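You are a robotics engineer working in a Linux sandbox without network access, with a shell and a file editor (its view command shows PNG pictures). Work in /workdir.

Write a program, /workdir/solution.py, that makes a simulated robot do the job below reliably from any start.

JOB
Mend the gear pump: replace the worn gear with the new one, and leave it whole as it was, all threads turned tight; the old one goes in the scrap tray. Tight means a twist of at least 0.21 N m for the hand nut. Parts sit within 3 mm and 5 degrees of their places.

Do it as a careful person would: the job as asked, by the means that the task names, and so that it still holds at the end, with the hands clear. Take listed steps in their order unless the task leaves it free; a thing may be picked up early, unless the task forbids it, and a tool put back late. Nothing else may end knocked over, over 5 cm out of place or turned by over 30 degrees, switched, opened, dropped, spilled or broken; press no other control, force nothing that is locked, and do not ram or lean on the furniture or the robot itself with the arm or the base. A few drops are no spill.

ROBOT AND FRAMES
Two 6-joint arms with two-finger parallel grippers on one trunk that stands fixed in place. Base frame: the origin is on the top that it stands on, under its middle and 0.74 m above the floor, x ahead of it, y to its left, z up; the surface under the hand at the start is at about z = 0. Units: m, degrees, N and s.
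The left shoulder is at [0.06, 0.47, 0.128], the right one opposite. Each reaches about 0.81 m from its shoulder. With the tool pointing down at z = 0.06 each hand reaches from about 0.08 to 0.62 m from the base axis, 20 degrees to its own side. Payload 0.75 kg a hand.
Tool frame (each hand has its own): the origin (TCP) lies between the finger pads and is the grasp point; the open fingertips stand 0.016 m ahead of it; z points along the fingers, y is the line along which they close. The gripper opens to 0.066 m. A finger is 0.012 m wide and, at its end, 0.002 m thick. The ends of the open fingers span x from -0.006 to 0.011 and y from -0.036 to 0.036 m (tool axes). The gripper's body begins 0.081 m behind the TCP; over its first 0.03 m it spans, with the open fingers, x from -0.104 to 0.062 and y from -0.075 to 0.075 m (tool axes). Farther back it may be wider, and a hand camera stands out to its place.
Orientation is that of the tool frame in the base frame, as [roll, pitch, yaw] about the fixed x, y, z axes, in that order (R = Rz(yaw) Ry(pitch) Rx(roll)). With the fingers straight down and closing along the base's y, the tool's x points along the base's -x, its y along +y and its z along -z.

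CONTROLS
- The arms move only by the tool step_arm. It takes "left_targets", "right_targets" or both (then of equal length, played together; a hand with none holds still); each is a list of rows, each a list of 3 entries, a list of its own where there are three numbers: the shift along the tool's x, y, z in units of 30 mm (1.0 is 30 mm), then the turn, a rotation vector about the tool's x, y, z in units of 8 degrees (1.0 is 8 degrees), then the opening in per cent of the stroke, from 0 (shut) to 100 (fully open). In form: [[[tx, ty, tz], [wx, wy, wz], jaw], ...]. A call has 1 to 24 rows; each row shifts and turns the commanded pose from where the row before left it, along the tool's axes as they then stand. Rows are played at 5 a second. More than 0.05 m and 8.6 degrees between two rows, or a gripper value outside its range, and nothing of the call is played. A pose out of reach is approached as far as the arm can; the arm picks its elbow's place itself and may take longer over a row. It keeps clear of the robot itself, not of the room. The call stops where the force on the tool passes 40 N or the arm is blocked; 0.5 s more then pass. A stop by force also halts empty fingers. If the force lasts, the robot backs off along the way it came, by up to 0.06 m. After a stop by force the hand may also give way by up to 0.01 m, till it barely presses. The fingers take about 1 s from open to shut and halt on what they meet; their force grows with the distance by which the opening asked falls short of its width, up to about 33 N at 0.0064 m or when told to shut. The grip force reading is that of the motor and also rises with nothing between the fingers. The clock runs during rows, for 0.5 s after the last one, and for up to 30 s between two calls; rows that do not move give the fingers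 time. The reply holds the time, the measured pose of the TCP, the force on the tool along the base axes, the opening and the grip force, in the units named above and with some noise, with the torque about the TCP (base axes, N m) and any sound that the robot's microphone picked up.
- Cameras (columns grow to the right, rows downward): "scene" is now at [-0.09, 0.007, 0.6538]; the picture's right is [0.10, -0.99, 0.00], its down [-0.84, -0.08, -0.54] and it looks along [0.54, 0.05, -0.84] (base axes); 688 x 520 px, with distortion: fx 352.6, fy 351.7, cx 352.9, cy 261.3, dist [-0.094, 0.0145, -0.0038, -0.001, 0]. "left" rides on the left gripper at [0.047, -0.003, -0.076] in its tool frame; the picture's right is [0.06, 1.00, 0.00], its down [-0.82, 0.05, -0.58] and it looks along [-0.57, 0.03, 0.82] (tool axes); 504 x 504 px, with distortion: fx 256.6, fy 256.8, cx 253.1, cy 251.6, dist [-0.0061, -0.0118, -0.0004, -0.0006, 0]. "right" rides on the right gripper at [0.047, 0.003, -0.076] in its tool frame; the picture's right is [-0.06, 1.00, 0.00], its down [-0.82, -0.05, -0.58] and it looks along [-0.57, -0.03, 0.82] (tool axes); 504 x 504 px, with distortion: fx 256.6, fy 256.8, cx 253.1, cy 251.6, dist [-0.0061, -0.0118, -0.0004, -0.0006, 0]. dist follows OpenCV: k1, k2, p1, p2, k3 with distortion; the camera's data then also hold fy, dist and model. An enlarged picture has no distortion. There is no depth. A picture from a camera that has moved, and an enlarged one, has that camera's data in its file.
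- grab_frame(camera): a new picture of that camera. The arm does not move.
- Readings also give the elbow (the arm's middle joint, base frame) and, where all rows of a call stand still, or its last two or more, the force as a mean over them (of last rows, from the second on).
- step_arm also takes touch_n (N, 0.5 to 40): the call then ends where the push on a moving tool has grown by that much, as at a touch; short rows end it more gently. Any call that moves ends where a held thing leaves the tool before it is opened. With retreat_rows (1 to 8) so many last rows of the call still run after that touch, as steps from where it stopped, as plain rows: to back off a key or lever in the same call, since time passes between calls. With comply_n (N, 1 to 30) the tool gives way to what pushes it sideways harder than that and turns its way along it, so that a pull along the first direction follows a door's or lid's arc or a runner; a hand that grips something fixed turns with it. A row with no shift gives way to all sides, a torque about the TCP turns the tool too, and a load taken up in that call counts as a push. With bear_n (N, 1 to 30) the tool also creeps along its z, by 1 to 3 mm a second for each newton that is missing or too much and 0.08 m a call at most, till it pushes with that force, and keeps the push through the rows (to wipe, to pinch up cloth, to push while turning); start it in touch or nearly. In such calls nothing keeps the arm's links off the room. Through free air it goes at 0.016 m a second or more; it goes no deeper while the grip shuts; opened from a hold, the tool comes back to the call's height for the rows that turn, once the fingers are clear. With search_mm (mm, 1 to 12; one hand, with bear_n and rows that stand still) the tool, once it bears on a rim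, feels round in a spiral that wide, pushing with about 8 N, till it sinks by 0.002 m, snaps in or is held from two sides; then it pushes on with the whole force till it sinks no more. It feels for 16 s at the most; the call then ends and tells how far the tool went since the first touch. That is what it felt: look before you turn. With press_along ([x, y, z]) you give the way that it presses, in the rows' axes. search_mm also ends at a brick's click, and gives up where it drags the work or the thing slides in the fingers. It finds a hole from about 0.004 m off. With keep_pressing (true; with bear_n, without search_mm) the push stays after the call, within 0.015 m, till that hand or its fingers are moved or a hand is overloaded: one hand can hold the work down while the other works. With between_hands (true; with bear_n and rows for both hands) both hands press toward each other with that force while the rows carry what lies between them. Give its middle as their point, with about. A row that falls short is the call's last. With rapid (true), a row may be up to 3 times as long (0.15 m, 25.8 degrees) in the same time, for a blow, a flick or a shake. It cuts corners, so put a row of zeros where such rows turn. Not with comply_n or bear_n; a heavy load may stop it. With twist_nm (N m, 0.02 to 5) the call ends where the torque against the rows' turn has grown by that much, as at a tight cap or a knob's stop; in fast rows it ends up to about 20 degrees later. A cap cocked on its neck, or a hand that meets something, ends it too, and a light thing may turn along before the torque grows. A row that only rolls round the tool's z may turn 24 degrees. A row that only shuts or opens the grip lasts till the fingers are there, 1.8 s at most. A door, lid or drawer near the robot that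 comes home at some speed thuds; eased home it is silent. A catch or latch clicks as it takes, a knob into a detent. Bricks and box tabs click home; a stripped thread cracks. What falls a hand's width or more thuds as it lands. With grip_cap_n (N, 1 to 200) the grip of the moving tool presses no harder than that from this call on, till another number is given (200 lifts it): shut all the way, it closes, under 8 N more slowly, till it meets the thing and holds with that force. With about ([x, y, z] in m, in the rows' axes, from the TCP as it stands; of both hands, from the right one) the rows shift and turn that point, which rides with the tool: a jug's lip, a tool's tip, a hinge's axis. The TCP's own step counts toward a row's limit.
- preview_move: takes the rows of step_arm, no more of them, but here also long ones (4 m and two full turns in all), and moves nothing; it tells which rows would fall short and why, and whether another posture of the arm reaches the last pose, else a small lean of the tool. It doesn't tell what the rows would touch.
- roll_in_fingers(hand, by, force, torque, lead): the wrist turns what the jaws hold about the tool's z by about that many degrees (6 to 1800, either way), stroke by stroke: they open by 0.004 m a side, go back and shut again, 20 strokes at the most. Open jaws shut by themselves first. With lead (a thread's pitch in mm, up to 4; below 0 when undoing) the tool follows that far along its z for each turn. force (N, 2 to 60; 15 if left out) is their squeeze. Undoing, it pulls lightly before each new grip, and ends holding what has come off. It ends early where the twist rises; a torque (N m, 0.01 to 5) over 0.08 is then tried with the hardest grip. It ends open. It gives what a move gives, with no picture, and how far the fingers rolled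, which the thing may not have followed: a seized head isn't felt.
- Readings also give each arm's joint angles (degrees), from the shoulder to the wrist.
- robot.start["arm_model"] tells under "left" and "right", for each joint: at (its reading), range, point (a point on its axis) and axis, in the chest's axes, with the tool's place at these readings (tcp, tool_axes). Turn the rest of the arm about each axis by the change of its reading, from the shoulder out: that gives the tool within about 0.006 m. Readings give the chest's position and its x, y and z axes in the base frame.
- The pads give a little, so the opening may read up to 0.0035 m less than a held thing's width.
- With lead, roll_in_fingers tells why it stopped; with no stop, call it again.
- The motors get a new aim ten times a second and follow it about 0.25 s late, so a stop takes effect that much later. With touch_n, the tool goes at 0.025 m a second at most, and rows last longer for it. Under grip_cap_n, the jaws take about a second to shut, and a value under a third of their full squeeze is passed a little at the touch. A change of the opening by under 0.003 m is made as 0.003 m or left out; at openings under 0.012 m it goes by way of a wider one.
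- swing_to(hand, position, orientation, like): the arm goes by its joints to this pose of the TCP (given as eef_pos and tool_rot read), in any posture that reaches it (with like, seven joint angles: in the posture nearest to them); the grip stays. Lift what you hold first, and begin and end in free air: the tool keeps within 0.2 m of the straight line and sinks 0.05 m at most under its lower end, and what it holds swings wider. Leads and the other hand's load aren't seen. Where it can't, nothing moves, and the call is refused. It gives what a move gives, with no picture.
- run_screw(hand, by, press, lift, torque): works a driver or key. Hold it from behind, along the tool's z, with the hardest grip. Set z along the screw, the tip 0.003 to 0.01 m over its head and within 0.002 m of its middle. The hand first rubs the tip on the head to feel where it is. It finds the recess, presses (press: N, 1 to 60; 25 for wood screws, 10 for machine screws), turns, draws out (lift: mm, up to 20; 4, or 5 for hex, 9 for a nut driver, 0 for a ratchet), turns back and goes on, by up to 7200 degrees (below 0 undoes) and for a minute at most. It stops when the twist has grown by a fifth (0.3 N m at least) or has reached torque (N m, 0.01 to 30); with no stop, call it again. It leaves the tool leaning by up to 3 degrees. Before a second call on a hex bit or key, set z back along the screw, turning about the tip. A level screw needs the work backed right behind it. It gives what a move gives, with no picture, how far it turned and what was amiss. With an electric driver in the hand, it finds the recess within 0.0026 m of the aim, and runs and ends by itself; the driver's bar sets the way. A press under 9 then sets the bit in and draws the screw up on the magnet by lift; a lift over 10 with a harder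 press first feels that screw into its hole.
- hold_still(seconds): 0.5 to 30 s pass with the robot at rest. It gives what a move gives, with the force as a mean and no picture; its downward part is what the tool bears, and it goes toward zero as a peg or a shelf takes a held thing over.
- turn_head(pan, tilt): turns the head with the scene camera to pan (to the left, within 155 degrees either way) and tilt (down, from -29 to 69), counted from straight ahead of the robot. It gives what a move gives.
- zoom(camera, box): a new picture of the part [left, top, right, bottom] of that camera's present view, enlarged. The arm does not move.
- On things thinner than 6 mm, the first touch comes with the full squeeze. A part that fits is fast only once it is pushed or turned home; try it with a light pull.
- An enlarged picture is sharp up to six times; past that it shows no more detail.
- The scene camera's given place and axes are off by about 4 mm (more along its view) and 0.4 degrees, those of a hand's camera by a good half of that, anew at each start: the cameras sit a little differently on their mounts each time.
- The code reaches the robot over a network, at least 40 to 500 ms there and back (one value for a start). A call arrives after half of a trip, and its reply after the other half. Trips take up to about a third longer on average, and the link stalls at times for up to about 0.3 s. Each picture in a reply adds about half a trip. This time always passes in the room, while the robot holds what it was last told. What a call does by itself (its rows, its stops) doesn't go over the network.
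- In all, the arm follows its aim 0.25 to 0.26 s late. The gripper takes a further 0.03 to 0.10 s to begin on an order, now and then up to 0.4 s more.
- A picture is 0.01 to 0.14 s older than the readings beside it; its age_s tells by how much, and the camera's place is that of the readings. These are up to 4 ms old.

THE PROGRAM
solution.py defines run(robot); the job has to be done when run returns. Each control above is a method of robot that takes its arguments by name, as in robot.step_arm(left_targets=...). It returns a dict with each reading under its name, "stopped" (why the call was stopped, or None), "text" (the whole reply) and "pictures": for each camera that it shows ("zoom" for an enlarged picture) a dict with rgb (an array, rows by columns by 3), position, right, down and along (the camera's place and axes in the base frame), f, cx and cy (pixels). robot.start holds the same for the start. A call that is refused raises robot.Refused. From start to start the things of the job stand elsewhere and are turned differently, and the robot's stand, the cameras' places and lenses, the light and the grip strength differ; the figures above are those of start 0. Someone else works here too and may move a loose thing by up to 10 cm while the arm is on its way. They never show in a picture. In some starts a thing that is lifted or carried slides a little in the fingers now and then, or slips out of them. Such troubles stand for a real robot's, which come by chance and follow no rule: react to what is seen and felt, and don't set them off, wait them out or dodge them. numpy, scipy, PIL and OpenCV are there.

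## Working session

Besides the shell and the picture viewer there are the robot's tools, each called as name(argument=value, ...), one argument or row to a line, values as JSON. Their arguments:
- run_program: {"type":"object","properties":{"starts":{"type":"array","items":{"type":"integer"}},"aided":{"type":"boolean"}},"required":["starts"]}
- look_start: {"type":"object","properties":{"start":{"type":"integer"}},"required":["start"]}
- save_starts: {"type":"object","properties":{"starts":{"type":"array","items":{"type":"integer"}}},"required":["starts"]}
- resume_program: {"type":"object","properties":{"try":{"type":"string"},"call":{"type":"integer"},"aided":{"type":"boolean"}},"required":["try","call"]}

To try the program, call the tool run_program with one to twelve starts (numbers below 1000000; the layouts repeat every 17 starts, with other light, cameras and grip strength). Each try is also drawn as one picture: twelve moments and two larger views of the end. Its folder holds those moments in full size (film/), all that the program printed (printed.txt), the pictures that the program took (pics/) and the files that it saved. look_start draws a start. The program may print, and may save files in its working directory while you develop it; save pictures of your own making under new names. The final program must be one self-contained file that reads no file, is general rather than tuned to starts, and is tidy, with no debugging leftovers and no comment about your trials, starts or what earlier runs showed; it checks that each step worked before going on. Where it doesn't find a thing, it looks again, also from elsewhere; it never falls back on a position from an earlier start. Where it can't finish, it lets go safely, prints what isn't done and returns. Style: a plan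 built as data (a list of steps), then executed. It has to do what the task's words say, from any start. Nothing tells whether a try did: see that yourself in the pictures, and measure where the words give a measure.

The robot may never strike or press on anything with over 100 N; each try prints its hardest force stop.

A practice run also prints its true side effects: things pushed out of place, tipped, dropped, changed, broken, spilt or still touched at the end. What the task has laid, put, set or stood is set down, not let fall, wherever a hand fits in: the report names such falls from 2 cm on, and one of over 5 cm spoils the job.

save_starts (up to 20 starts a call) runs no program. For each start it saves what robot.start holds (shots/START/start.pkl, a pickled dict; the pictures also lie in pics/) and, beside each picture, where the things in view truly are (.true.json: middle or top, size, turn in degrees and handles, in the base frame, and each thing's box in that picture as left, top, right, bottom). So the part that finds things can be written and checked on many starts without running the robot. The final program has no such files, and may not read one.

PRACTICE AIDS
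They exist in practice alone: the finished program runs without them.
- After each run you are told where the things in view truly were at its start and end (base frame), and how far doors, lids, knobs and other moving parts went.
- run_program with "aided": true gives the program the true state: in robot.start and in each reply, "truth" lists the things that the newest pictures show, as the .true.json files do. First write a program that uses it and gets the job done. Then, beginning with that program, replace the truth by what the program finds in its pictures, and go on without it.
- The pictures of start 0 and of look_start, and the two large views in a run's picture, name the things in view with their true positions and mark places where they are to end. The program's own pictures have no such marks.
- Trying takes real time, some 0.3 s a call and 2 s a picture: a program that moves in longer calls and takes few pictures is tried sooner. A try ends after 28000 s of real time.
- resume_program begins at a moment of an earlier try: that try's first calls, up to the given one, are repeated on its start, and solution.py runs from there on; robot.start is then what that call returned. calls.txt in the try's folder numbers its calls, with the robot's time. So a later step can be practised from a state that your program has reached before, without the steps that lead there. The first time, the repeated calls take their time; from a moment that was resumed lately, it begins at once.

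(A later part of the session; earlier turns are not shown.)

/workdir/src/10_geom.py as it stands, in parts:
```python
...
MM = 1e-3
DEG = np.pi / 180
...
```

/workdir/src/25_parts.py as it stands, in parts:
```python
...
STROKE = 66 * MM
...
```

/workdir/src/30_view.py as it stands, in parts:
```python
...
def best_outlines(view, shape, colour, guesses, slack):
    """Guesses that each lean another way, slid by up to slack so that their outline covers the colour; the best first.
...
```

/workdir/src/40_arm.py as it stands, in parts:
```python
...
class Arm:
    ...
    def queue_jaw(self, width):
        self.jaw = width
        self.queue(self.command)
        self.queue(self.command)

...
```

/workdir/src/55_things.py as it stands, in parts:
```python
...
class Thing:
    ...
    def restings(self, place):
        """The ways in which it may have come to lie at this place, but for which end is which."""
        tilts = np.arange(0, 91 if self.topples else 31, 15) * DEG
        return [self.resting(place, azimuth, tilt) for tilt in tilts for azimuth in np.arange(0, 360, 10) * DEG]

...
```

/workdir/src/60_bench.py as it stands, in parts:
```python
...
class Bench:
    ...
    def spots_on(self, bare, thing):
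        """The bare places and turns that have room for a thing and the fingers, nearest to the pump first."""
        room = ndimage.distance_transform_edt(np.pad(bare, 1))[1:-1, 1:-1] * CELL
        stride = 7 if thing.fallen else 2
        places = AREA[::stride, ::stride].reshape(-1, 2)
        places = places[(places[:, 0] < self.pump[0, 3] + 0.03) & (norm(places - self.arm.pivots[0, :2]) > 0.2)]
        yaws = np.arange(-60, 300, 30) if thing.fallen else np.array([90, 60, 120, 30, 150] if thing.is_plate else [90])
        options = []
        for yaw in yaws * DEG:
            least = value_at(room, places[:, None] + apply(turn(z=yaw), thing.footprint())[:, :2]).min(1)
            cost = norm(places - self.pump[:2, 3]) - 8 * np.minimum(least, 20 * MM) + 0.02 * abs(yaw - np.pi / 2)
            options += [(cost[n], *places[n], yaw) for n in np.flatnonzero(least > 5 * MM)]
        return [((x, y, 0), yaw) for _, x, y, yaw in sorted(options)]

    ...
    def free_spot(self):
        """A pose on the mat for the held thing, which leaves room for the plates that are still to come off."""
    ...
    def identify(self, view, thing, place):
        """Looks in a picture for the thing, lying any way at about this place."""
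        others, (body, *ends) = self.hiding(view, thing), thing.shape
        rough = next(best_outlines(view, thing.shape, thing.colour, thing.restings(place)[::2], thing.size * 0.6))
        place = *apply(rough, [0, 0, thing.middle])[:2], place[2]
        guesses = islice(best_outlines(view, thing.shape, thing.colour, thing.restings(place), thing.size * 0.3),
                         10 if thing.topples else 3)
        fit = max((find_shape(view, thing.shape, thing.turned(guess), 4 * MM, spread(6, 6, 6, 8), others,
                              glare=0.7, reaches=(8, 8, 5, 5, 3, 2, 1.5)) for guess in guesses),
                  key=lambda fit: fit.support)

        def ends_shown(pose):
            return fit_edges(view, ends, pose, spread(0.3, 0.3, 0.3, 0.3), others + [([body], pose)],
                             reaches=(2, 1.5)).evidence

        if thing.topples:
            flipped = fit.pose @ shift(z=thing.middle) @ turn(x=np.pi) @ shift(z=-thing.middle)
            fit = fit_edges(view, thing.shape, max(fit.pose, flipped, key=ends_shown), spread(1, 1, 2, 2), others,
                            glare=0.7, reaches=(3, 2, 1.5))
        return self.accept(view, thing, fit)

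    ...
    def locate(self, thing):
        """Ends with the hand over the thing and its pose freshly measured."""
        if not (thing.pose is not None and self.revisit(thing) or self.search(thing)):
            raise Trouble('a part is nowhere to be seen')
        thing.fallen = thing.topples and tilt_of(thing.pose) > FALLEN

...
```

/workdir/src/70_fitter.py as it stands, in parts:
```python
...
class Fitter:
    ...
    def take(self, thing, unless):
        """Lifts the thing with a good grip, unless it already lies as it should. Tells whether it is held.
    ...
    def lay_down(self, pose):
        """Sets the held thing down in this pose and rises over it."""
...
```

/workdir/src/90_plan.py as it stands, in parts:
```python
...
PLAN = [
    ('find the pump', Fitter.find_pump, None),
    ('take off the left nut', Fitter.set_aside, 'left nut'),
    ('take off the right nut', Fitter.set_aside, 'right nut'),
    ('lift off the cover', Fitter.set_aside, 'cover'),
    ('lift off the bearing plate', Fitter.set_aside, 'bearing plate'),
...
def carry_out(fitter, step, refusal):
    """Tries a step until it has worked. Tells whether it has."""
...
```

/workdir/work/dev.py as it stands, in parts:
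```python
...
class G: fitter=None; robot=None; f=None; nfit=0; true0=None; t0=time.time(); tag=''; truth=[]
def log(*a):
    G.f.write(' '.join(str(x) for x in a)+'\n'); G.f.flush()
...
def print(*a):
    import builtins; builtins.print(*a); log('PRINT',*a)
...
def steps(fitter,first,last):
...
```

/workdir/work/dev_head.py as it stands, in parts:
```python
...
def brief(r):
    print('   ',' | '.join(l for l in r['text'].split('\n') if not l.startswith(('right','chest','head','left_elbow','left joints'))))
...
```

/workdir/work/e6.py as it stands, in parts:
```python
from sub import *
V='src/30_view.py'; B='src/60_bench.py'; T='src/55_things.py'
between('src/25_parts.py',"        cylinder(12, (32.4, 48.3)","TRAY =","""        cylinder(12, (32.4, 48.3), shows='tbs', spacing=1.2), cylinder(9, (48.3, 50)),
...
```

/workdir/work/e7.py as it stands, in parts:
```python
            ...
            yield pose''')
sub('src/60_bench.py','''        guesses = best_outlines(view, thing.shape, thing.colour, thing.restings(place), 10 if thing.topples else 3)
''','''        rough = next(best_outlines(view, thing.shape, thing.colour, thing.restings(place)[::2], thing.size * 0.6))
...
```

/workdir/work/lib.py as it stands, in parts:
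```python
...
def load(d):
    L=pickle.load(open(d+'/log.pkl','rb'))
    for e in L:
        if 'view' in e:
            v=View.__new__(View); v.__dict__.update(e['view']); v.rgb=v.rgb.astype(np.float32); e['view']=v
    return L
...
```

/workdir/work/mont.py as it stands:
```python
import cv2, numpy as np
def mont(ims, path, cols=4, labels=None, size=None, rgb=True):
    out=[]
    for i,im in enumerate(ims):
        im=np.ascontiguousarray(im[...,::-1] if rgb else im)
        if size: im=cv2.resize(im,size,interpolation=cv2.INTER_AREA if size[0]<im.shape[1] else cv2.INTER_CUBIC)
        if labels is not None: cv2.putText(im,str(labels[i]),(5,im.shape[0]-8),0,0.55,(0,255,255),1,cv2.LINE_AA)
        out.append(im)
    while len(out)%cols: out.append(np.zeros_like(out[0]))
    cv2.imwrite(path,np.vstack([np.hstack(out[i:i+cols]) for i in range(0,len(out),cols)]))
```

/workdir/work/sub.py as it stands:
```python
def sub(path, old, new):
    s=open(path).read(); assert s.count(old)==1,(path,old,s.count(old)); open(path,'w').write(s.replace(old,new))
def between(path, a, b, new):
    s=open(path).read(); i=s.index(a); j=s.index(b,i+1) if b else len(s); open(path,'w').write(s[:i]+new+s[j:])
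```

```bash
cd /workdir; grep -E "TRAY|identify|tray" runs/020_start3/calls.log runs/020_start4/calls.log runs/020_start1/calls.log| cut -c1-200; cat > work/t32.py <<'E'
from lib import *
ims=[];L=[]
for s in (3,4):
    d='runs/020_start%d/'%s
    F=[f for f in pickle.load(open(d+'fits.pkl','rb')) if f['name']=='TRAY'][:3]
    for f in F: ims.append(cv2.imread(d+'fit_%04d.jpg'%f['n'])[...,::-1]);L.append('')
    ims.append(cv2.imread(d+'bare.png')[...,::-1]);L.append(str(s))
mont(ims,'work/a.png',4,L,(460,350))
E
work/py work/t32.py
```

```text
runs/020_start3/calls.log:  > identify [-188.92  -91.79    0.  ] first fit 2
runs/020_start3/calls.log:    fit 2 TRAY sup 0.61 n 93 [-189.37  -56.97   27.46] yaw -97.6 tilt [ -6.6 -26.8]  off [-1.37  1.32 -6.38  1.62 -1.34 -2.14]
runs/020_start3/calls.log:    fit 3 TRAY sup 0.84 n 128 [-192.8   -77.77   15.55] yaw -99.6 tilt [ -3.49 -13.21]  off [-2.83  0.53 -1.95  1.06 -1.25  0.69]
runs/020_start3/calls.log:    fit 4 TRAY sup 0.41 n 62 [-193.13  -62.91   34.2 ] yaw 2.4 tilt [  8.8  -25.75]  off [-5.19  4.66 -1.24 -1.44 -0.89 -1.33]
runs/020_start3/calls.log:    recognise tray True sup 0.84 tilt 14 centre [-193.86  -81.8    32.54]
runs/020_start3/calls.log:        TRUE scrap tray [-187.  -97.    4.] yaw -191.0 tilt None None
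runs/020_start3/calls.log:  > identify [ 44.95 -96.07   0.  ] first fit 5
runs/020_start3/calls.log:PRINT tray (array([343.83,  75.98,  32.54]), np.float64(-9.298333801704343), np.float64(13.793497938528382))
runs/020_start3/calls.log:PRINT   true scrap tray [0.357, 0.085, 0.004] -101.0
runs/020_start4/calls.log:  > identify [-201.59   40.69    0.  ] first fit 3
runs/020_start4/calls.log:    fit 3 TRAY sup 0.50 n 76 [-202.83   54.92   29.93] yaw -59.4 tilt [ 13.28 -22.49]  off [ 0.24 -1.83 -2.54 -0.29 -2.88  0.57]
runs/020_start4/calls.log:    fit 4 TRAY sup 0.52 n 80 [-201.46   36.17    1.78] yaw -150.0 tilt [ 6.22 -8.19]  off [  7.18   6.28 -13.76   4.75  -1.3   -0.19]
runs/020_start4/calls.log:    fit 5 TRAY sup 0.34 n 52 [-215.35   61.37   33.23] yaw -64.9 tilt [  3.65 -25.92]  off [-5.46 -4.45 -0.8  -4.56 -1.4  -0.09]
runs/020_start4/calls.log:    recognise tray False sup 0.52 tilt 10 centre [-199.56   33.67   19.  ]
runs/020_start4/calls.log:        TRUE scrap tray [-203.   38.    4.] yaw -148.0 tilt None None
runs/020_start4/calls.log:  > identify [158.14 -67.58   0.  ] first fit 6
runs/020_start4/calls.log:PRINT tray None
runs/020_start4/calls.log:PRINT   true scrap tray [0.222, 0.119, 0.004] -58.0
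runs/020_start1/calls.log:  > identify [-210.89  103.56    0.  ] first fit 2
runs/020_start1/calls.log:    fit 2 TRAY sup 0.61 n 94 [-210.89  117.44   30.86] yaw -100.0 tilt [ -6.7  -27.22]  off [-1.33  2.51 -2.37  1.75 -0.76  0.22]
runs/020_start1/calls.log:    fit 3 TRAY sup 0.98 n 150 [-206.73  100.07    3.45] yaw -11.2 tilt [-1.6  -1.78]  off [-0.26  4.17  3.45  2.05 -1.24 -0.9 ]
runs/020_start1/calls.log:    fit 4 TRAY sup 0.49 n 75 [-217.83  113.79   24.7 ] yaw -28.9 tilt [ 25.41 -11.11]  off [ 2.34  3.87 -7.04  1.77 -0.84  1.4 ]
runs/020_start1/calls.log:    recognise tray True sup 0.98 tilt 2 centre [-207.22   99.52   20.94]
runs/020_start1/calls.log:        TRUE scrap tray [-206.   97.    4.] yaw -191.0 tilt None None
runs/020_start1/calls.log:        TRUE scrap tray [-206.   97.   18.] yaw -191.0 tilt 0 [0.0, 0.035]
runs/020_start1/calls.log:  > identify [   4.1  -113.23    0.  ] first fit 5
runs/020_start1/calls.log:PRINT tray (array([156.91,  69.68,  20.94]), np.float64(79.07611675564405), np.float64(2.399826207772423))
runs/020_start1/calls.log:PRINT   true scrap tray [0.163, 0.066, 0.004] -101.0
runs/020_start1/calls.log:PRINT   true scrap tray [0.163, 0.066, 0.018] -101.0
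```

View /workdir/work/a.png

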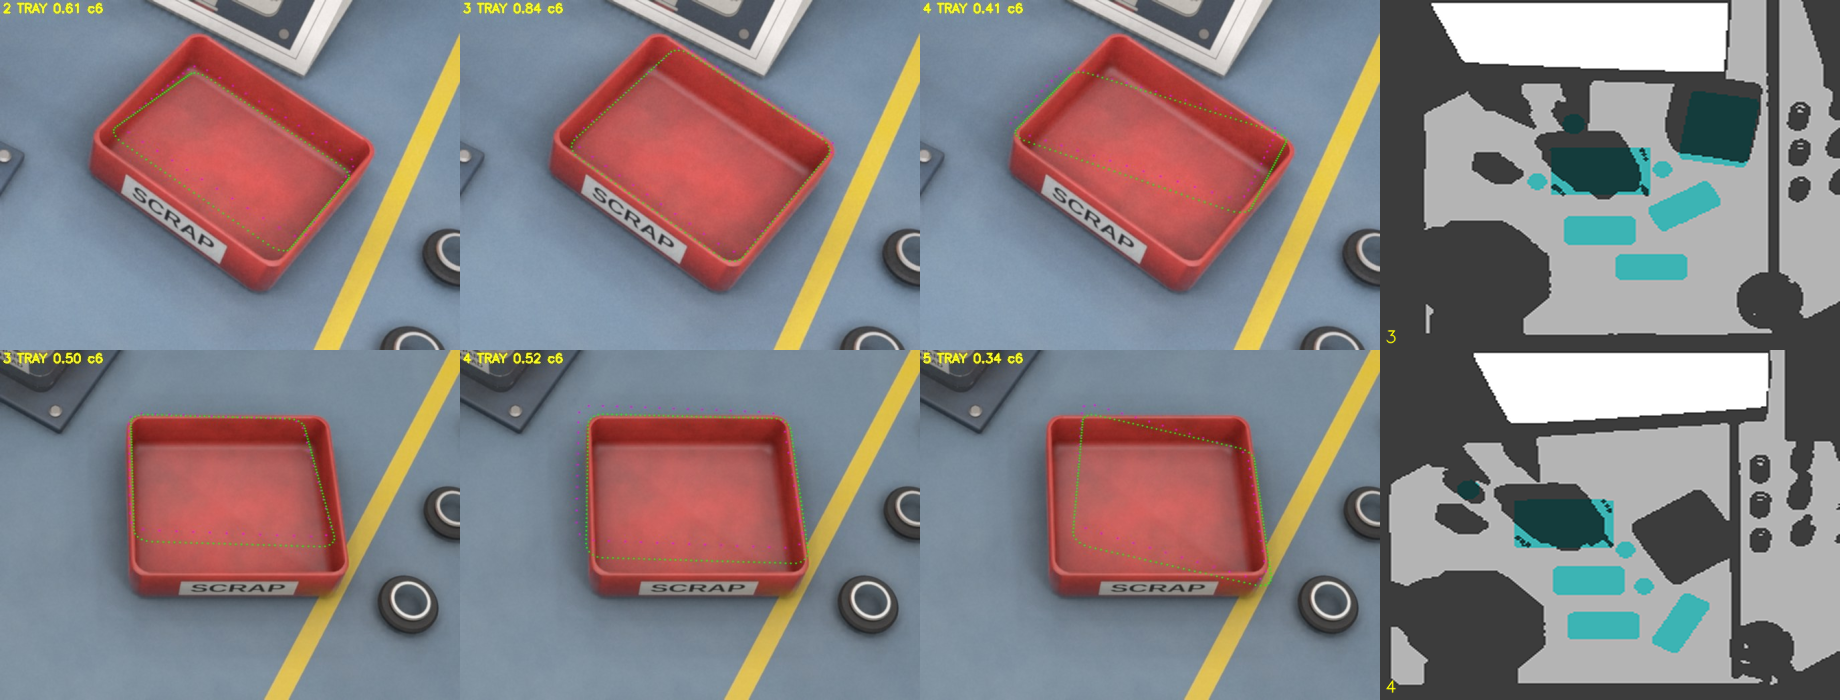

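```bash
cd /workdir; cat > work/e8.py <<'E'
from sub import *
sub('src/55_things.py','''        tilts = np.arange(0, 91 if self.topples else 31, 15) * DEG
''','''        tilts = np.arange(0, 91 if self.topples else 31 if self.is_plate else 1, 15) * DEG
''')
sub('src/60_bench.py','''        guesses = islice(best_outlines(view, thing.shape, thing.colour, thing.restings(place), thing.size * 0.3),
                         10 if thing.topples else 3)
''','''        guesses = islice(best_outlines(view, thing.shape, thing.colour, thing.restings(place), thing.size * 0.3), 10)
''')
sub('src/60_bench.py','- 8 * np.minimum(least, 20 * MM)','- 15 * np.minimum(least, 20 * MM)')
E
work/py work/e8.py
cat > work/j4.py <<'E'
ATTEMPTS=4
DROPS={'new gear':0,'left nut':1,'right nut':1,'cover':1,'wear plate':1}
_travel=Bench.travel
def travel(self,tool):
    name=next((k for k,v in self.things.items() if v is self.held),None)
    if not DROPS.get(name): return _travel(self,tool)
    DROPS[name]-=1; arm=self.arm; print('  injected drop of',name,'call',G.robot.n)
    def play(**o):
        del arm.play
        k=max(len(arm.rows)-5,len(arm.rows)//2)
        for r in arm.rows[k:]: r[2]=min(100,100*(arm.opening+8*MM)/STROKE)
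        arm.play(**o); arm.queue_jaw(0); return arm.play()
    arm.play=play
    return _travel(self,tool)
Bench.travel=travel
def shuffle(f,thing):
    f.take(thing,unless=lambda t:False); f.lay_down(f.bench.free_spot()); f.bench.locate(thing)
PLAN[1:1]=[('shuffle gear',lambda f,t:shuffle(f,t),'new gear')]*2
def job(fitter,first):
    for n in range(first,8):
        if n in (1,2): DROPS['new gear']=1
        steps(fitter,n,n+1) or (n>0 and carry_out(fitter,PLAN[-1],G.robot.Refused))
        if n==2: break
E
./mk j4
```

```text
1839 solution.py
```

run_program(
  starts=[3,4,6,7],
  aided=true,
)

```text
start 3: the program ran to its end; ended at 332 s after 171 calls; force stops 0; side effects: none; picture: runs/021_start3/film.png
truly, at the start (base frame, m): new gear middle [0.355, 0.317, 0.025], turned 89.0 degrees; wear plate middle [0.26, 0.272, 0.052], turned -90.0 degrees; bearing plate middle [0.26, 0.272, 0.061], turned -90.0 degrees; pump cover middle [0.26, 0.272, 0.077], turned -90.0 degrees; hand nut middle [0.26, 0.318, 0.084], turned -90.0 degrees; hand nut middle [0.26, 0.226, 0.084], turned -90.0 degrees; scrap tray top [0.357, 0.085, 0.004], turned -101.0 degrees; stirrer gland middle [0.262, -0.669, 0.077], turned -90.0 degrees; stem thermometer middle [0.2, -0.669, 0.049], turned -90.0 degrees; leaflet middle [0.539, -0.308, 0.133], turned -90.0 degrees; leaflet middle [0.556, 0.274, 0.133], turned -93.0 degrees
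truly, at the end (base frame, m): new gear middle [0.272, 0.009, 0.018], turned 24.0 degrees; wear plate middle [0.26, 0.272, 0.052], turned -90.0 degrees; bearing plate middle [0.26, 0.272, 0.061], turned -90.0 degrees; pump cover middle [0.26, 0.272, 0.077], turned -90.0 degrees; hand nut middle [0.26, 0.318, 0.084], turned -90.0 degrees; hand nut middle [0.26, 0.226, 0.084], turned -90.0 degrees; scrap tray top [0.357, 0.085, 0.004], turned -101.0 degrees; scrap tray middle [0.357, 0.085, 0.018], turned -101.0 degrees; stirrer gland middle [0.262, -0.669, 0.077], turned -90.0 degrees; stem thermometer middle [0.2, -0.669, 0.049], turned -90.0 degrees; leaflet middle [0.556, 0.274, 0.133], turned -93.0 degrees; thermometer pocket middle [0.138, -0.669, 0.05], turned -90.0 degrees; centring ring middle [0.226, -0.052, 0.007], turned -90.0 degrees; leaflet middle [0.539, -0.308, 0.133], turned -90.0 degrees; centring ring middle [0.298, -0.052, 0.007], turned -90.0 degrees; centring ring middle [0.37, -0.052, 0.007], turned -90.0 degrees
step 0 find the pump ok call 11 t 13.5 real 40
   checkpoint 1 at call 12
  injected drop of new gear call 22
shuffle gear: the fingers hold nothing
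shuffle gear: a part is nowhere to be seen
shuffle gear: a part is nowhere to be seen
shuffle gear: a part is nowhere to be seen
step 1 shuffle gear FAILED call 87 t 158.2 real 372
shuffle gear: a part is nowhere to be seen
shuffle gear: a part is nowhere to be seen
shuffle gear: a part is nowhere to be seen
shuffle gear: a part is nowhere to be seen
step 2 shuffle gear FAILED call 168 t 326.8 real 697

start 4: the program ran to its end; ended at 202 s after 138 calls; force stops 0; side effects: none; picture: runs/021_start4/film.png
truly, at the start (base frame, m): new gear middle [0.326, 0.478, 0.025], turned 168.0 degrees; wear plate middle [0.26, 0.322, 0.052], turned -90.0 degrees; bearing plate middle [0.26, 0.322, 0.061], turned -90.0 degrees; pump cover middle [0.26, 0.322, 0.077], turned -90.0 degrees; hand nut middle [0.26, 0.368, 0.084], turned -90.0 degrees; hand nut middle [0.26, 0.276, 0.084], turned -90.0 degrees; scrap tray top [0.222, 0.119, 0.004], turned -58.0 degrees; stirrer gland middle [0.262, -0.619, 0.077], turned -90.0 degrees; stem thermometer middle [0.2, -0.619, 0.049], turned -90.0 degrees; leaflet middle [0.564, 0.203, 0.133], turned -85.0 degrees; leaflet middle [0.539, -0.258, 0.133], turned -90.0 degrees; head plate middle [0.152, -0.745, 0.022], turned 90.0 degrees
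truly, at the end (base frame, m): new gear middle [0.12, 0.335, 0.018], turned 154.0 degrees; wear plate middle [0.26, 0.322, 0.052], turned -90.0 degrees; bearing plate middle [0.26, 0.322, 0.061], turned -90.0 degrees; pump cover middle [0.26, 0.322, 0.077], turned -90.0 degrees; hand nut middle [0.26, 0.368, 0.084], turned -90.0 degrees; hand nut middle [0.26, 0.276, 0.084], turned -90.0 degrees; scrap tray top [0.223, 0.117, 0.004], turned -58.0 degrees; stirrer gland middle [0.262, -0.619, 0.077], turned -90.0 degrees; stem thermometer middle [0.2, -0.619, 0.049], turned -90.0 degrees; scrap tray middle [0.223, 0.117, 0.018], turned -58.0 degrees; leaflet middle [0.539, -0.258, 0.133], turned -90.0 degrees; centring ring middle [0.226, -0.002, 0.007], turned -90.0 degrees; head plate middle [0.152, -0.745, 0.022], turned 90.0 degrees
step 0 find the pump ok call 11 t 12.9 real 40
   checkpoint 1 at call 12
  injected drop of new gear call 22
shuffle gear: the fingers hold nothing
step 1 shuffle gear ok call 101 t 149.6 real 376
   checkpoint 2 at call 102
  injected drop of new gear call 113
shuffle gear: the fingers hold nothing
shuffle gear: the fingers did not close on the part
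shuffle gear: the arm fell short of a pose
shuffle gear: the arm fell short of a pose
step 2 shuffle gear FAILED call 135 t 197.4 real 472

start 6: the program ran to its end; ended at 239 s after 114 calls; force stops 1, the hardest at 40 N; side effects: pump idler is still touched; picture: runs/021_start6/film.png
truly, at the start (base frame, m): new gear middle [0.346, 0.195, 0.025], turned -98.0 degrees; wear plate middle [0.26, 0.272, 0.052], turned -90.0 degrees; bearing plate middle [0.26, 0.272, 0.061], turned -90.0 degrees; pump cover middle [0.26, 0.272, 0.077], turned -90.0 degrees; hand nut middle [0.26, 0.318, 0.084], turned -90.0 degrees; hand nut middle [0.26, 0.226, 0.084], turned -90.0 degrees; scrap tray top [0.217, 0.099, 0.004], turned -107.0 degrees; leaflet middle [0.496, 0.29, 0.133], turned -91.0 degrees; stirrer gland middle [0.262, -0.669, 0.077], turned -90.0 degrees; stem thermometer middle [0.2, -0.669, 0.049], turned -90.0 degrees; leaflet middle [0.539, -0.308, 0.133], turned -90.0 degrees
truly, at the end (base frame, m): new gear middle [0.062, 0.017, 0.02], turned 135.0 degrees; wear plate middle [0.26, 0.272, 0.052], turned -90.0 degrees; bearing plate middle [0.26, 0.272, 0.061], turned -90.0 degrees; pump cover middle [0.26, 0.272, 0.077], turned -90.0 degrees; hand nut middle [0.26, 0.318, 0.084], turned -90.0 degrees; hand nut middle [0.26, 0.226, 0.084], turned -90.0 degrees; scrap tray top [0.225, 0.09, 0.004], turned -106.0 degrees; scrap tray middle [0.225, 0.09, 0.018], turned -106.0 degrees; hose nozzle middle [0.24, -0.122, 0.024], turned -90.0 degrees; stirrer gland middle [0.262, -0.669, 0.077], turned -90.0 degrees; stem thermometer middle [0.2, -0.669, 0.049], turned -90.0 degrees; centring ring middle [0.298, -0.052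, 0.007], turned -90.0 degrees; vent plug middle [0.315, -0.118, 0.024], turned -90.0 degrees; leaflet middle [0.539, -0.308, 0.133], turned -90.0 degrees; centring ring middle [0.37, -0.052, 0.007], turned -90.0 degrees; vacuum sensor middle [0.39, -0.122, 0.026], turned -90.0 degrees
step 0 find the pump ok call 11 t 16.8 real 46
   checkpoint 1 at call 12
  injected drop of new gear call 22
shuffle gear: the fingers hold nothing
shuffle gear: stopped in row 3 (left hand): the force on the tool passed its limit at 40 N (the readings are from after the stop); the commanded pose is now the measured one
shuffle gear: stopped in row 4 (left hand): the held thing left the tool; the commanded pose is now the measured one
shuffle gear: a part is no longer where it was
step 1 shuffle gear FAILED call 76 t 153.6 real 356
  injected drop of new gear call 92
shuffle gear: the fingers hold nothing
shuffle gear: the arm fell short of a pose
shuffle gear: the arm fell short of a pose
shuffle gear: the arm fell short of a pose
step 2 shuffle gear FAILED call 106 t 225.6 real 489
take the hand away: the arm fell short of a pose

start 7: the program ran to its end; ended at 103 s after 70 calls; force stops 0; side effects: pump idler is still touched; picture: runs/021_start7/film.png
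truly, at the start (base frame, m): new gear middle [0.187, 0.378, 0.025], turned -165.0 degrees; wear plate middle [0.26, 0.272, 0.052], turned -90.0 degrees; bearing plate middle [0.26, 0.272, 0.061], turned -90.0 degrees; pump cover middle [0.26, 0.272, 0.077], turned -90.0 degrees; hand nut middle [0.26, 0.318, 0.084], turned -90.0 degrees; hand nut middle [0.26, 0.226, 0.084], turned -90.0 degrees; scrap tray top [0.155, 0.102, 0.004], turned -121.0 degrees; stirrer gland middle [0.262, -0.669, 0.077], turned -90.0 degrees; stem thermometer middle [0.2, -0.669, 0.049], turned -90.0 degrees; leaflet middle [0.578, 0.197, 0.133], turned -78.0 degrees; leaflet middle [0.539, -0.308, 0.133], turned -90.0 degrees; scrap tray middle [0.155, 0.102, 0.018], turned -121.0 degrees; paddle stirrer middle [0.475, -0.765, 0.09], turned -90.0 degrees
truly, at the end (base frame, m): new gear middle [-0.3, 0.281, 0.34], turned 160.0 degrees; wear plate middle [0.26, 0.272, 0.052], turned -90.0 degrees; bearing plate middle [0.26, 0.272, 0.061], turned -90.0 degrees; pump cover middle [0.26, 0.272, 0.077], turned -90.0 degrees; hand nut middle [0.26, 0.318, 0.084], turned -90.0 degrees; hand nut middle [0.26, 0.226, 0.084], turned -90.0 degrees; scrap tray top [0.155, 0.102, 0.004], turned -121.0 degrees; stirrer gland middle [0.262, -0.669, 0.077], turned -90.0 degrees; stem thermometer middle [0.2, -0.669, 0.049], turned -90.0 degrees; leaflet middle [0.539, -0.308, 0.133], turned -90.0 degrees; paddle stirrer middle [0.475, -0.765, 0.09], turned -90.0 degrees
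step 0 find the pump ok call 11 t 12.8 real 41
   checkpoint 1 at call 12
  injected drop of new gear call 22
shuffle gear: the fingers hold nothing
shuffle gear: the arm fell short of a pose
shuffle gear: the arm fell short of a pose
shuffle gear: the arm fell short of a pose
step 1 shuffle gear FAILED call 70 t 103.2 real 278
take the hand away: a pose is out of reach
take the hand away: a pose is out of reach
take the hand away: a pose is out of reach
take the hand away: a pose is out of reach
shuffle gear: a pose is out of reach
shuffle gear: a pose is out of reach
shuffle gear: a pose is out of reach
shuffle gear: a pose is out of reach
step 2 shuffle gear FAILED call 70 t 103.2 real 278
take the hand away: a pose is out of reach
take the hand away: a pose is out of reach
take the hand away: a pose is out of reach
take the hand away: a pose is out of reach
```

```bash
cd /workdir; cat work/log.sh; cat > work/brief.sh <<'E'
#!/bin/bash
# brief.sh RUN FROM TO : the log without the fits
work/log.sh $1 $2 $3 | grep -v '^    fit' | cut -c1-${4:-210}
E
chmod +x work/brief.sh; work/brief.sh 021_7 22 70
```

```text
#!/bin/bash
# log.sh RUN_START from to : compact log between steps
d=$(ls -d /workdir/runs/${1/_/_start}* | head -1)
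awk -v a=$2 -v b=${3:-99} '/^===== /{on=($2>=a&&$2<=b)} on' $d/calls.log | grep -v "zoom {" | sed 's/step_arm //; s/  */ /g; s/\[ /[/g; s/ \]/]/g' | awk '/^ t /{printf "%s",$0; next} {printf "\n%s",$0}' | sed 's/stopped in row/row/; s/; the commanded.*//' | cut -c1-260; echo
```

View /workdir/runs/021_start7/film.png

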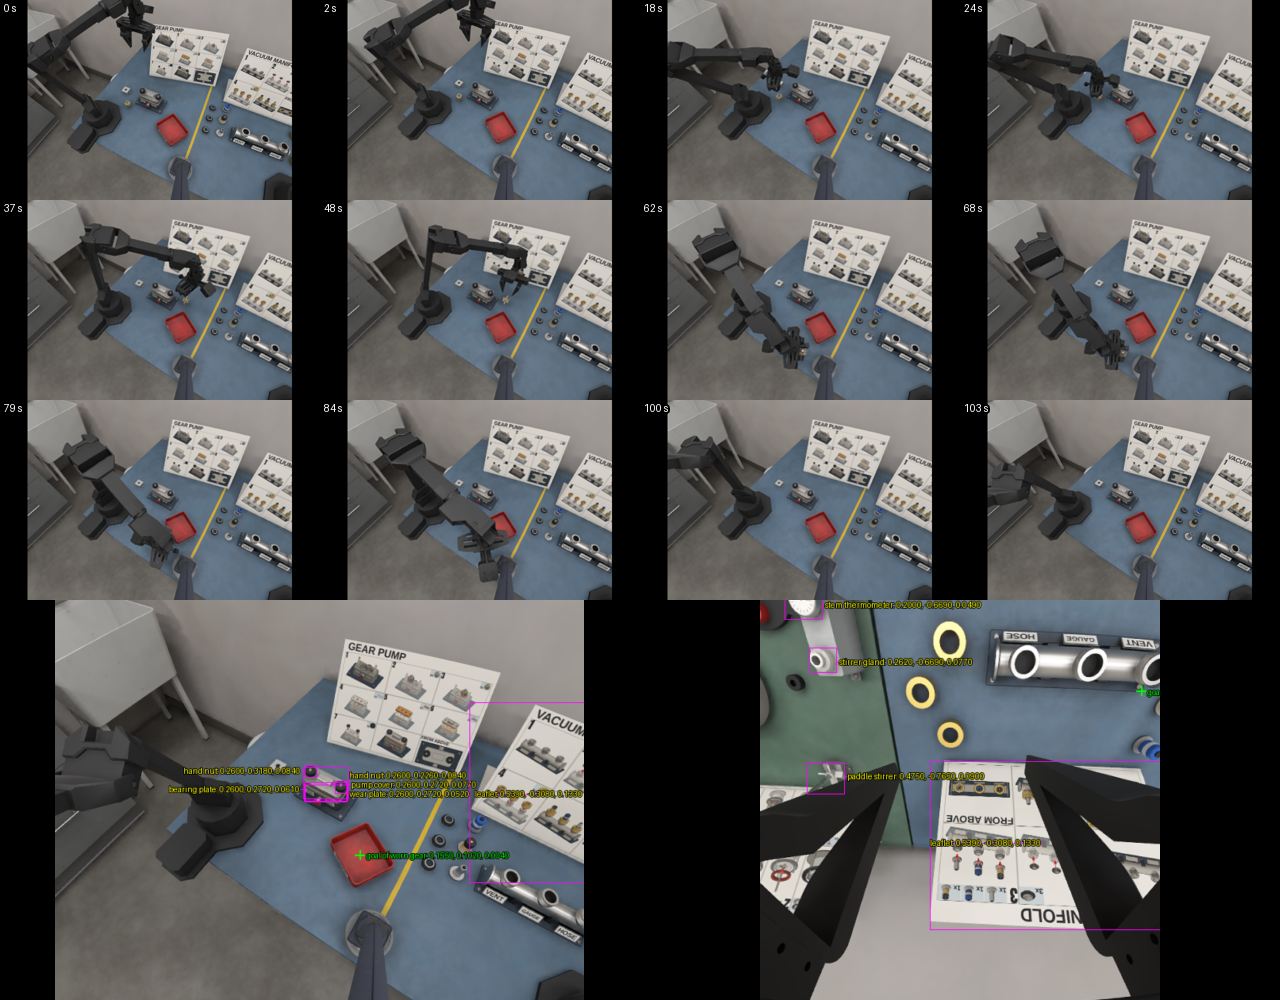

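```bash
cd /workdir; cat > work/brief.sh <<'E'
#!/bin/bash
# brief.sh RUN FROMCALL TOCALL [width]: the log without the fits, by call numbers
work/log.sh $1 0 99 | awk -v a=$2 -v b=$3 '/^[0-9]+ /{c=$1} c>=a&&c<=b' | grep -v '^ fit' | sed -E 's/ M \[[^]]*\]//; s/ \([0-9]+\)//; s/swing_to \{.*\} /swing /; s/ grip [-0-9.]+//' | cut -c1-${4:-200}
E
work/brief.sh 021_7 21 70
```

```text
23 rows 19 d [-237.36 24.8 3.17] w [0.59 1. 33.15] jaw 18.8 t 31.0 F [0.5 -1.3 6.3] open 18.7 q5 -38.4 tip [-124.1 -27.19 70.6] yaw -3.4 tilt [-1.02 -1.32]
24 rows 2 d [0. 0. 0.] w [0. 0. 0.] jaw 0.0 t 32.3 F [1.4 -1.9 5.3] open 0.0 q5 -38.4 tip [-123.68 -26.86 67.89] yaw -3.5 tilt [-0.71 -1.14]
 > measure_grip
PRINT shuffle gear: the fingers hold nothing
 > recover
 > let_go
25 rows 3 d [-1.18 0.49 -3.19] w [-0.29 -0.32 0.07] jaw 26.0 t 33.9 F [-2.9 3.4 -0.2] open 25.9 q5 -38.4 tip [-123.7 -26.84 67.78] yaw -3.5 tilt [-0.71 -1.15]
26 rows 5 d [-3.66 -0.62 -54.71] w [-0.37 -0.88 0.62] jaw 26.0 t 35.5 F [0.8 1.1 -8.9] open 25.9 q5 -38.7 tip [-121.93 -26.36 110.14] yaw -3.6 tilt [-0.19 -0.88]
 > take
 > locate
 > travel
27 rows 6 d [2.02 0.28 32.41] w [1.64 1.34 11.08] jaw 26.0 t 37.4 F [1.4 -1.9 6.5] open 25.9 q5 -50.2 tip [-125. -25.83 93.68] yaw -14.9 tilt [-0.5 -0.38]
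 recognise new gear False sup 0.28 tilt 1 centre [-116.06 -43.26 22.7]
 TRUE new gear [-119. -50. 20.] yaw 60.0 tilt 47 [-0.014, 0.055]
 > search
 > inspect
 > travel
30 rows 5 d [6.65 18.76 -0.66] w [-0.11 -0.03 0.03] jaw 26.0 t 40.1 F [1. -2.2 5.5] open 25.9 q5 -52.7 tip [-122.96 -45.3 95.82] yaw -15.0 tilt [-0.4 -0.33]
 > identify [-118.12 -47.06 0.] first fit 23
 recognise new gear True sup 0.89 tilt 46 centre [-118.65 -47.3 22.21]
 TRUE new gear [-119. -50. 20.] yaw 60.0 tilt 47 [-0.014, 0.055]
 > reach_round
 > travel
32 rows 13 d [17.45 -4.73 8.06] w [-1.46 -25.75 71.91] jaw 48.4 t 47.8 F [2.1 -1. 5.8] open 48.1 q5 -137.6 tip [-120.41 -39.53 80.86] yaw -86.9 tilt [-1.6 24.07]
33 rows 3 d [17.69 -2.96 33.46] w [0.18 -0.71 -0.61] jaw 48.4 t 49.0 F [2.4 -2.6 5.6] open 48.1 q5 -139.4 tip [-119.61 -38.75 42.41] yaw -86.5 tilt [-1.49 24.85]
 recognise new gear True sup 0.98 tilt 47 centre [-118.98 -48.12 20.14]
 TRUE new gear [-119. -50. 20.] yaw 60.0 tilt 47 [-0.014, 0.055]
35 rows 5 d [15.67 -0.62 26.57] w [0.18 -0.1 0.44] jaw 48.4 t 51.2 F [-0.6 0.9 5.1] open 48.1 q5 -141.3 tip [-118.71 -40.06 10.49] yaw -86.9 tilt [-0.99 25.21]
36 rows 2 d [-5.88 4.97 -12.87] w [-0.76 1.11 1.28] jaw 48.4 t 52.2 F [-1.6 1.1 -5.5] open 48.1 q5 -141.8 tip [-118.7 -39.41 11.] yaw -87.3 tilt [-1. 25.41]
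37 rows 1 d [0.1 -0.44 -0.71] w [0.17 0.25 -0.71] jaw 48.4 t 53.1 F [-1.8 2. -6.5] open 48.1 q5 -141.4 tip [-117.9 -39.81 10.91] yaw -87.0 tilt [-0.64 25.23]
 > close_on
38 rows 3 d [3.35 -2.96 8.97] w [0.81 -0.69 -0.38] jaw 0.0 t 54.5 F [0.9 -0.1 1.1] open 34.4 q5 -141.3 tip [-117.93 -40.04 10.91] yaw -87.0 tilt [-0.64 25.14]
 > lift
39 rows 4 d [-10.93 2.31 -26.76] w [-0.53 0.97 0.34] jaw 0.0 t 55.9 F [-0.9 0.5 -9.2] open 34.4 q5 -139.8 tip [-116.65 -40.24 26.53] yaw -86.3 tilt [-0.05 25.21]
 > measure_grip
 recognise new gear True sup 1.00 tilt 47 centre [-116.56 -47.86 35.79]
 TRUE new gear [-116. -50. 36.] yaw 61.0 tilt 47 [0.002, 0.07]
 > free_spot
 > lay_down
 > travel
42 rows 23 d [-281.89 205.5 69.47] w [12.43 34.71 65.95] jaw 0.0 t 62.2 F [0.4 -1.5 5.7] open 34.4 q5 -116.2 tip [-160.87 262.85 48.84] yaw -150.0 tilt [-18.33 -9.42]
 > measure_grip
 recognise new gear True sup 1.00 tilt 1 centre [-160.18 263.05 60.39]
 TRUE new gear [-165. 259. 58.] yaw 6.0 tilt 0 [0.033, 0.083]
44 rows 5 d [-10.14 -1.36 21.01] w [0.84 -0.44 0.52] jaw 0.0 t 64.3 F [0.3 -1.6 5.4] open 34.4 q5 -113.3 tip [-158.37 263.67 25.03] yaw -150.9 tilt [-17.52 -10.09]
45 {'touch_n': 8} rows 11 d [-5.31 -3.82 23.56] w [0.39 0.1 -0.62] jaw 0.0 t 66.8 F [1.4 3.1 -2.] open 34.4 q5 -111.6 tip [-161.49 261.86 14.63] yaw -150.7 tilt [-18.14 -9.97]
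 STOP row 9 (left hand): the force on the tool changed by as much as was asked
46 swing t 67.6 F [1.8
 > let_go
47 rows 3 d [-0.91 -0.81 0.8] w [0.22 -0.13 -0.13] jaw 56.4 t 69.3 F [-0.3 -2.3 0.4] open 56.3 q5 -111.2 tip [-161.62 262.2 15.02] yaw -150.5 tilt [-18.18 -10.11]
48 rows 4 d [18.32 4.42 -48.33] w [-0.97 0.37 -0.1] jaw 56.4 t 70.7 F [1.2 -0.5 -8.8] open 56.3 q5 -116.4 tip [-161.26 263.04 58.99] yaw -150.1 tilt [-18.04 -10.27]
 > locate
 > travel
49 rows 9 d [16.35 1.12 -24.44] w [-2.58 -21.33 15.25] jaw 48.4 t 73.2 F [-1.2 -2.5 5.4] open 48.4 q5 -155.4 tip [-159.11 263.88 97.14] yaw -165.0 tilt [-0.94 0.07]
 recognise new gear True sup 0.96 tilt 0 centre [-161.66 261.58 26.16]
 TRUE new gear [-166. 258. 25.] yaw 6.0 tilt 0 [0.0, 0.05]
 > reach_round
51 rows 3 d [0.89 -3.83 40.66] w [0.31 -0.94 -0.31] jaw 26.0 t 75.0 F [-0.1 -2. 5.] open 26.5 q5 -155.7 tip [-159. 263.66 57.01] yaw -165.0 tilt [0.13 0.16]
 recognise new gear True sup 0.97 tilt 0 centre [-161.34 261.57 26.37]
 TRUE new gear [-166. 258. 25.] yaw 6.0 tilt 0 [0.0, 0.05]
53 rows 1 d [0.9 0.08 -11.24] w [-0.44 1.73 -0.15] jaw 26.0 t 76.3 F [-1.4 -14. -3.3] open 26.5 q5 -155.3 tip [-158.23 262.94 55.42] yaw -164.6 tilt [0.04 0.05]
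54 rows 4 d [-1.59 -1.55 31.08] w [0.89 -1.56 0.43] jaw 26.0 t 77.7 F [-0.2 -2.6 6.2] open 26.5 q5 -155.6 tip [-157.7 262.63 36.79] yaw -165.2 tilt [-0.17 -0.13]
 > close_on
55 rows 3 d [1.96 2.07 -7.56] w [-0.47 1.08 -0.13] jaw 0.0 t 79.1 F [-1. -3.8 0.9] open 10.6 q5 -155.6 tip [-157.84 262.67 36.6] yaw -165.2 tilt [-0.3 -0.06]
 > lift
56 rows 4 d [2.74 2.93 -28.72] w [-0.78 1.22 0.22] jaw 0.0 t 80.5 F [-1.4 0.4 -9.5] open 10.6 q5 -155.6 tip [-158.24 262.49 56.19] yaw -165.2 tilt [-0.52 -0.09]
 > measure_grip
 recognise new gear True sup 0.99 tilt 1 centre [-162.12 261.68 46.26]
 TRUE new gear [-167. 258. 45.] yaw 6.0 tilt 1 [0.02, 0.07]
 > free_spot
 > lay_down
 > travel
59 rows 24 d [70.32 201.6 -27.05] w [-0.42 -1.47 -174.22] jaw 0.0 t 84.3 F [-1.1 -8.7 -2.] open 10.6 q5 -39.4 tip [-160.47 262.38 140.88] yaw -49.3 tilt [0.25 -0.73]
60 rows 1 d [0.75 0.57 21.06] w [0. 0. 0.] jaw 0.0 t 85.2 F [-2. -9.9 2.9] open 10.6 q5 -39.4 tip [-161.16 262.67 126.81] yaw -49.2 tilt [-0.8 -0.54]
PRINT shuffle gear: the arm fell short of a pose
 > recover
 > take
 > lift
61 rows 12 d [-145.99 -142.08 -83.78] w [1.07 -0.96 58.98] jaw 0.0 t 88.2 F [5.9 5.2 -9.2] open 10.6 q5 -64.3 tip [-59.63 444.3 216.74] yaw -107.1 tilt [-1.55 0.68]
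 > measure_grip
 recognise new gear True sup 1.00 tilt 1 centre [-61.31 440.99 206.54]
 > free_spot
 > lay_down
 > travel
64 rows 24 d [-217.52 101.17 -31.82] w [0.87 -1.68 -58.28] jaw 0.0 t 94.6 F [3.8 11.1 -8.1] open 10.6 q5 -21.1 tip [-79.2 348.68 248.51] yaw -49.0 tilt [-0.81 -0.42]
65 rows 13 d [-64.36 215.89 111.57] w [-1.07 -1.07 -0.48] jaw 0.0 t 96.0 F [3.2 13.7 -10.] open 10.6 q5 -31.6 tip [-163.65 313.52 236.26] yaw -48.6 tilt [-0.91 -0.43]
PRINT shuffle gear: the arm fell short of a pose
 > recover
 > take
 > lift
66 rows 19 d [-140.24 -304.23 -177.67] w [1.87 1.31 59.13] jaw 0.0 t 99.9 F [15.4 5.8 -18.9] open 10.6 q5 -32.8 tip [75.3 504.36 381.63] yaw -99.5 tilt [-0.77 0.64]
 > measure_grip
 recognise new gear True sup 0.99 tilt 1 centre [74.93 501.22 371.22]
 > free_spot
 > lay_down
 > travel
69 rows 24 d [-159.47 -180.27 -80.91] w [1.16 -0.5 -57.19] jaw 0.0 t 101.7 F [-12.3 -6.1 13.7] open 10.6 q5 -32.9 tip [84.85 507.11 380.91] yaw -101.2 tilt [-0.65 0.13]
70 rows 22 d [-222.55 402.54 262.13] w [-0.58 -2.74 -1.78] jaw 0.0 t 103.2 F [17.9 10.3 -20.5] open 10.6 q5 -38.1 tip [22.55 562.84 351.79] yaw -101.0 tilt [-0.77 1.17]
PRINT shuffle gear: the arm fell short of a pose
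PRINT step 1 shuffle gear FAILED call 70 t 103.2 real 278
LEADS [-0.25 -2. -0.65 -0.18 -0.17 -0.37 0.3 -0.11 0.1 0.29 0.28 0.33]
 > recover
 > lift
PRINT take the hand away: a pose is out of reach
 > recover
 > recover
 > lift
PRINT take the hand away: a pose is out of reach
 > recover
 > recover
 > lift
PRINT take the hand away: a pose is out of reach
 > recover
 > recover
 > lift
PRINT take the hand away: a pose is out of reach
===== 2 shuffle gear
 > take
 > lift
PRINT shuffle gear: a pose is out of reach
 > recover
 > take
 > lift
PRINT shuffle gear: a pose is out of reach
 > recover
 > take
 > lift
PRINT shuffle gear: a pose is out of reach
 > recover
 > take
 > lift
PRINT shuffle gear: a pose is out of reach
PRINT step 2 shuffle gear FAILED call 70 t 103.2 real 278
LEADS [-0.25 -2. -0.65 -0.18 -0.17 -0.37 0.3 -0.11 0.1 0.29 0.28 0.33]
 > recover
 > lift
PRINT take the hand away: a pose is out of reach
 > recover
 > recover
 > lift
PRINT take the hand away: a pose is out of reach
 > recover
 > recover
 > lift
PRINT take the hand away: a pose is out of reach
 > recover
 > recover
 > lift
PRINT take the hand away: a pose is out of reach
```

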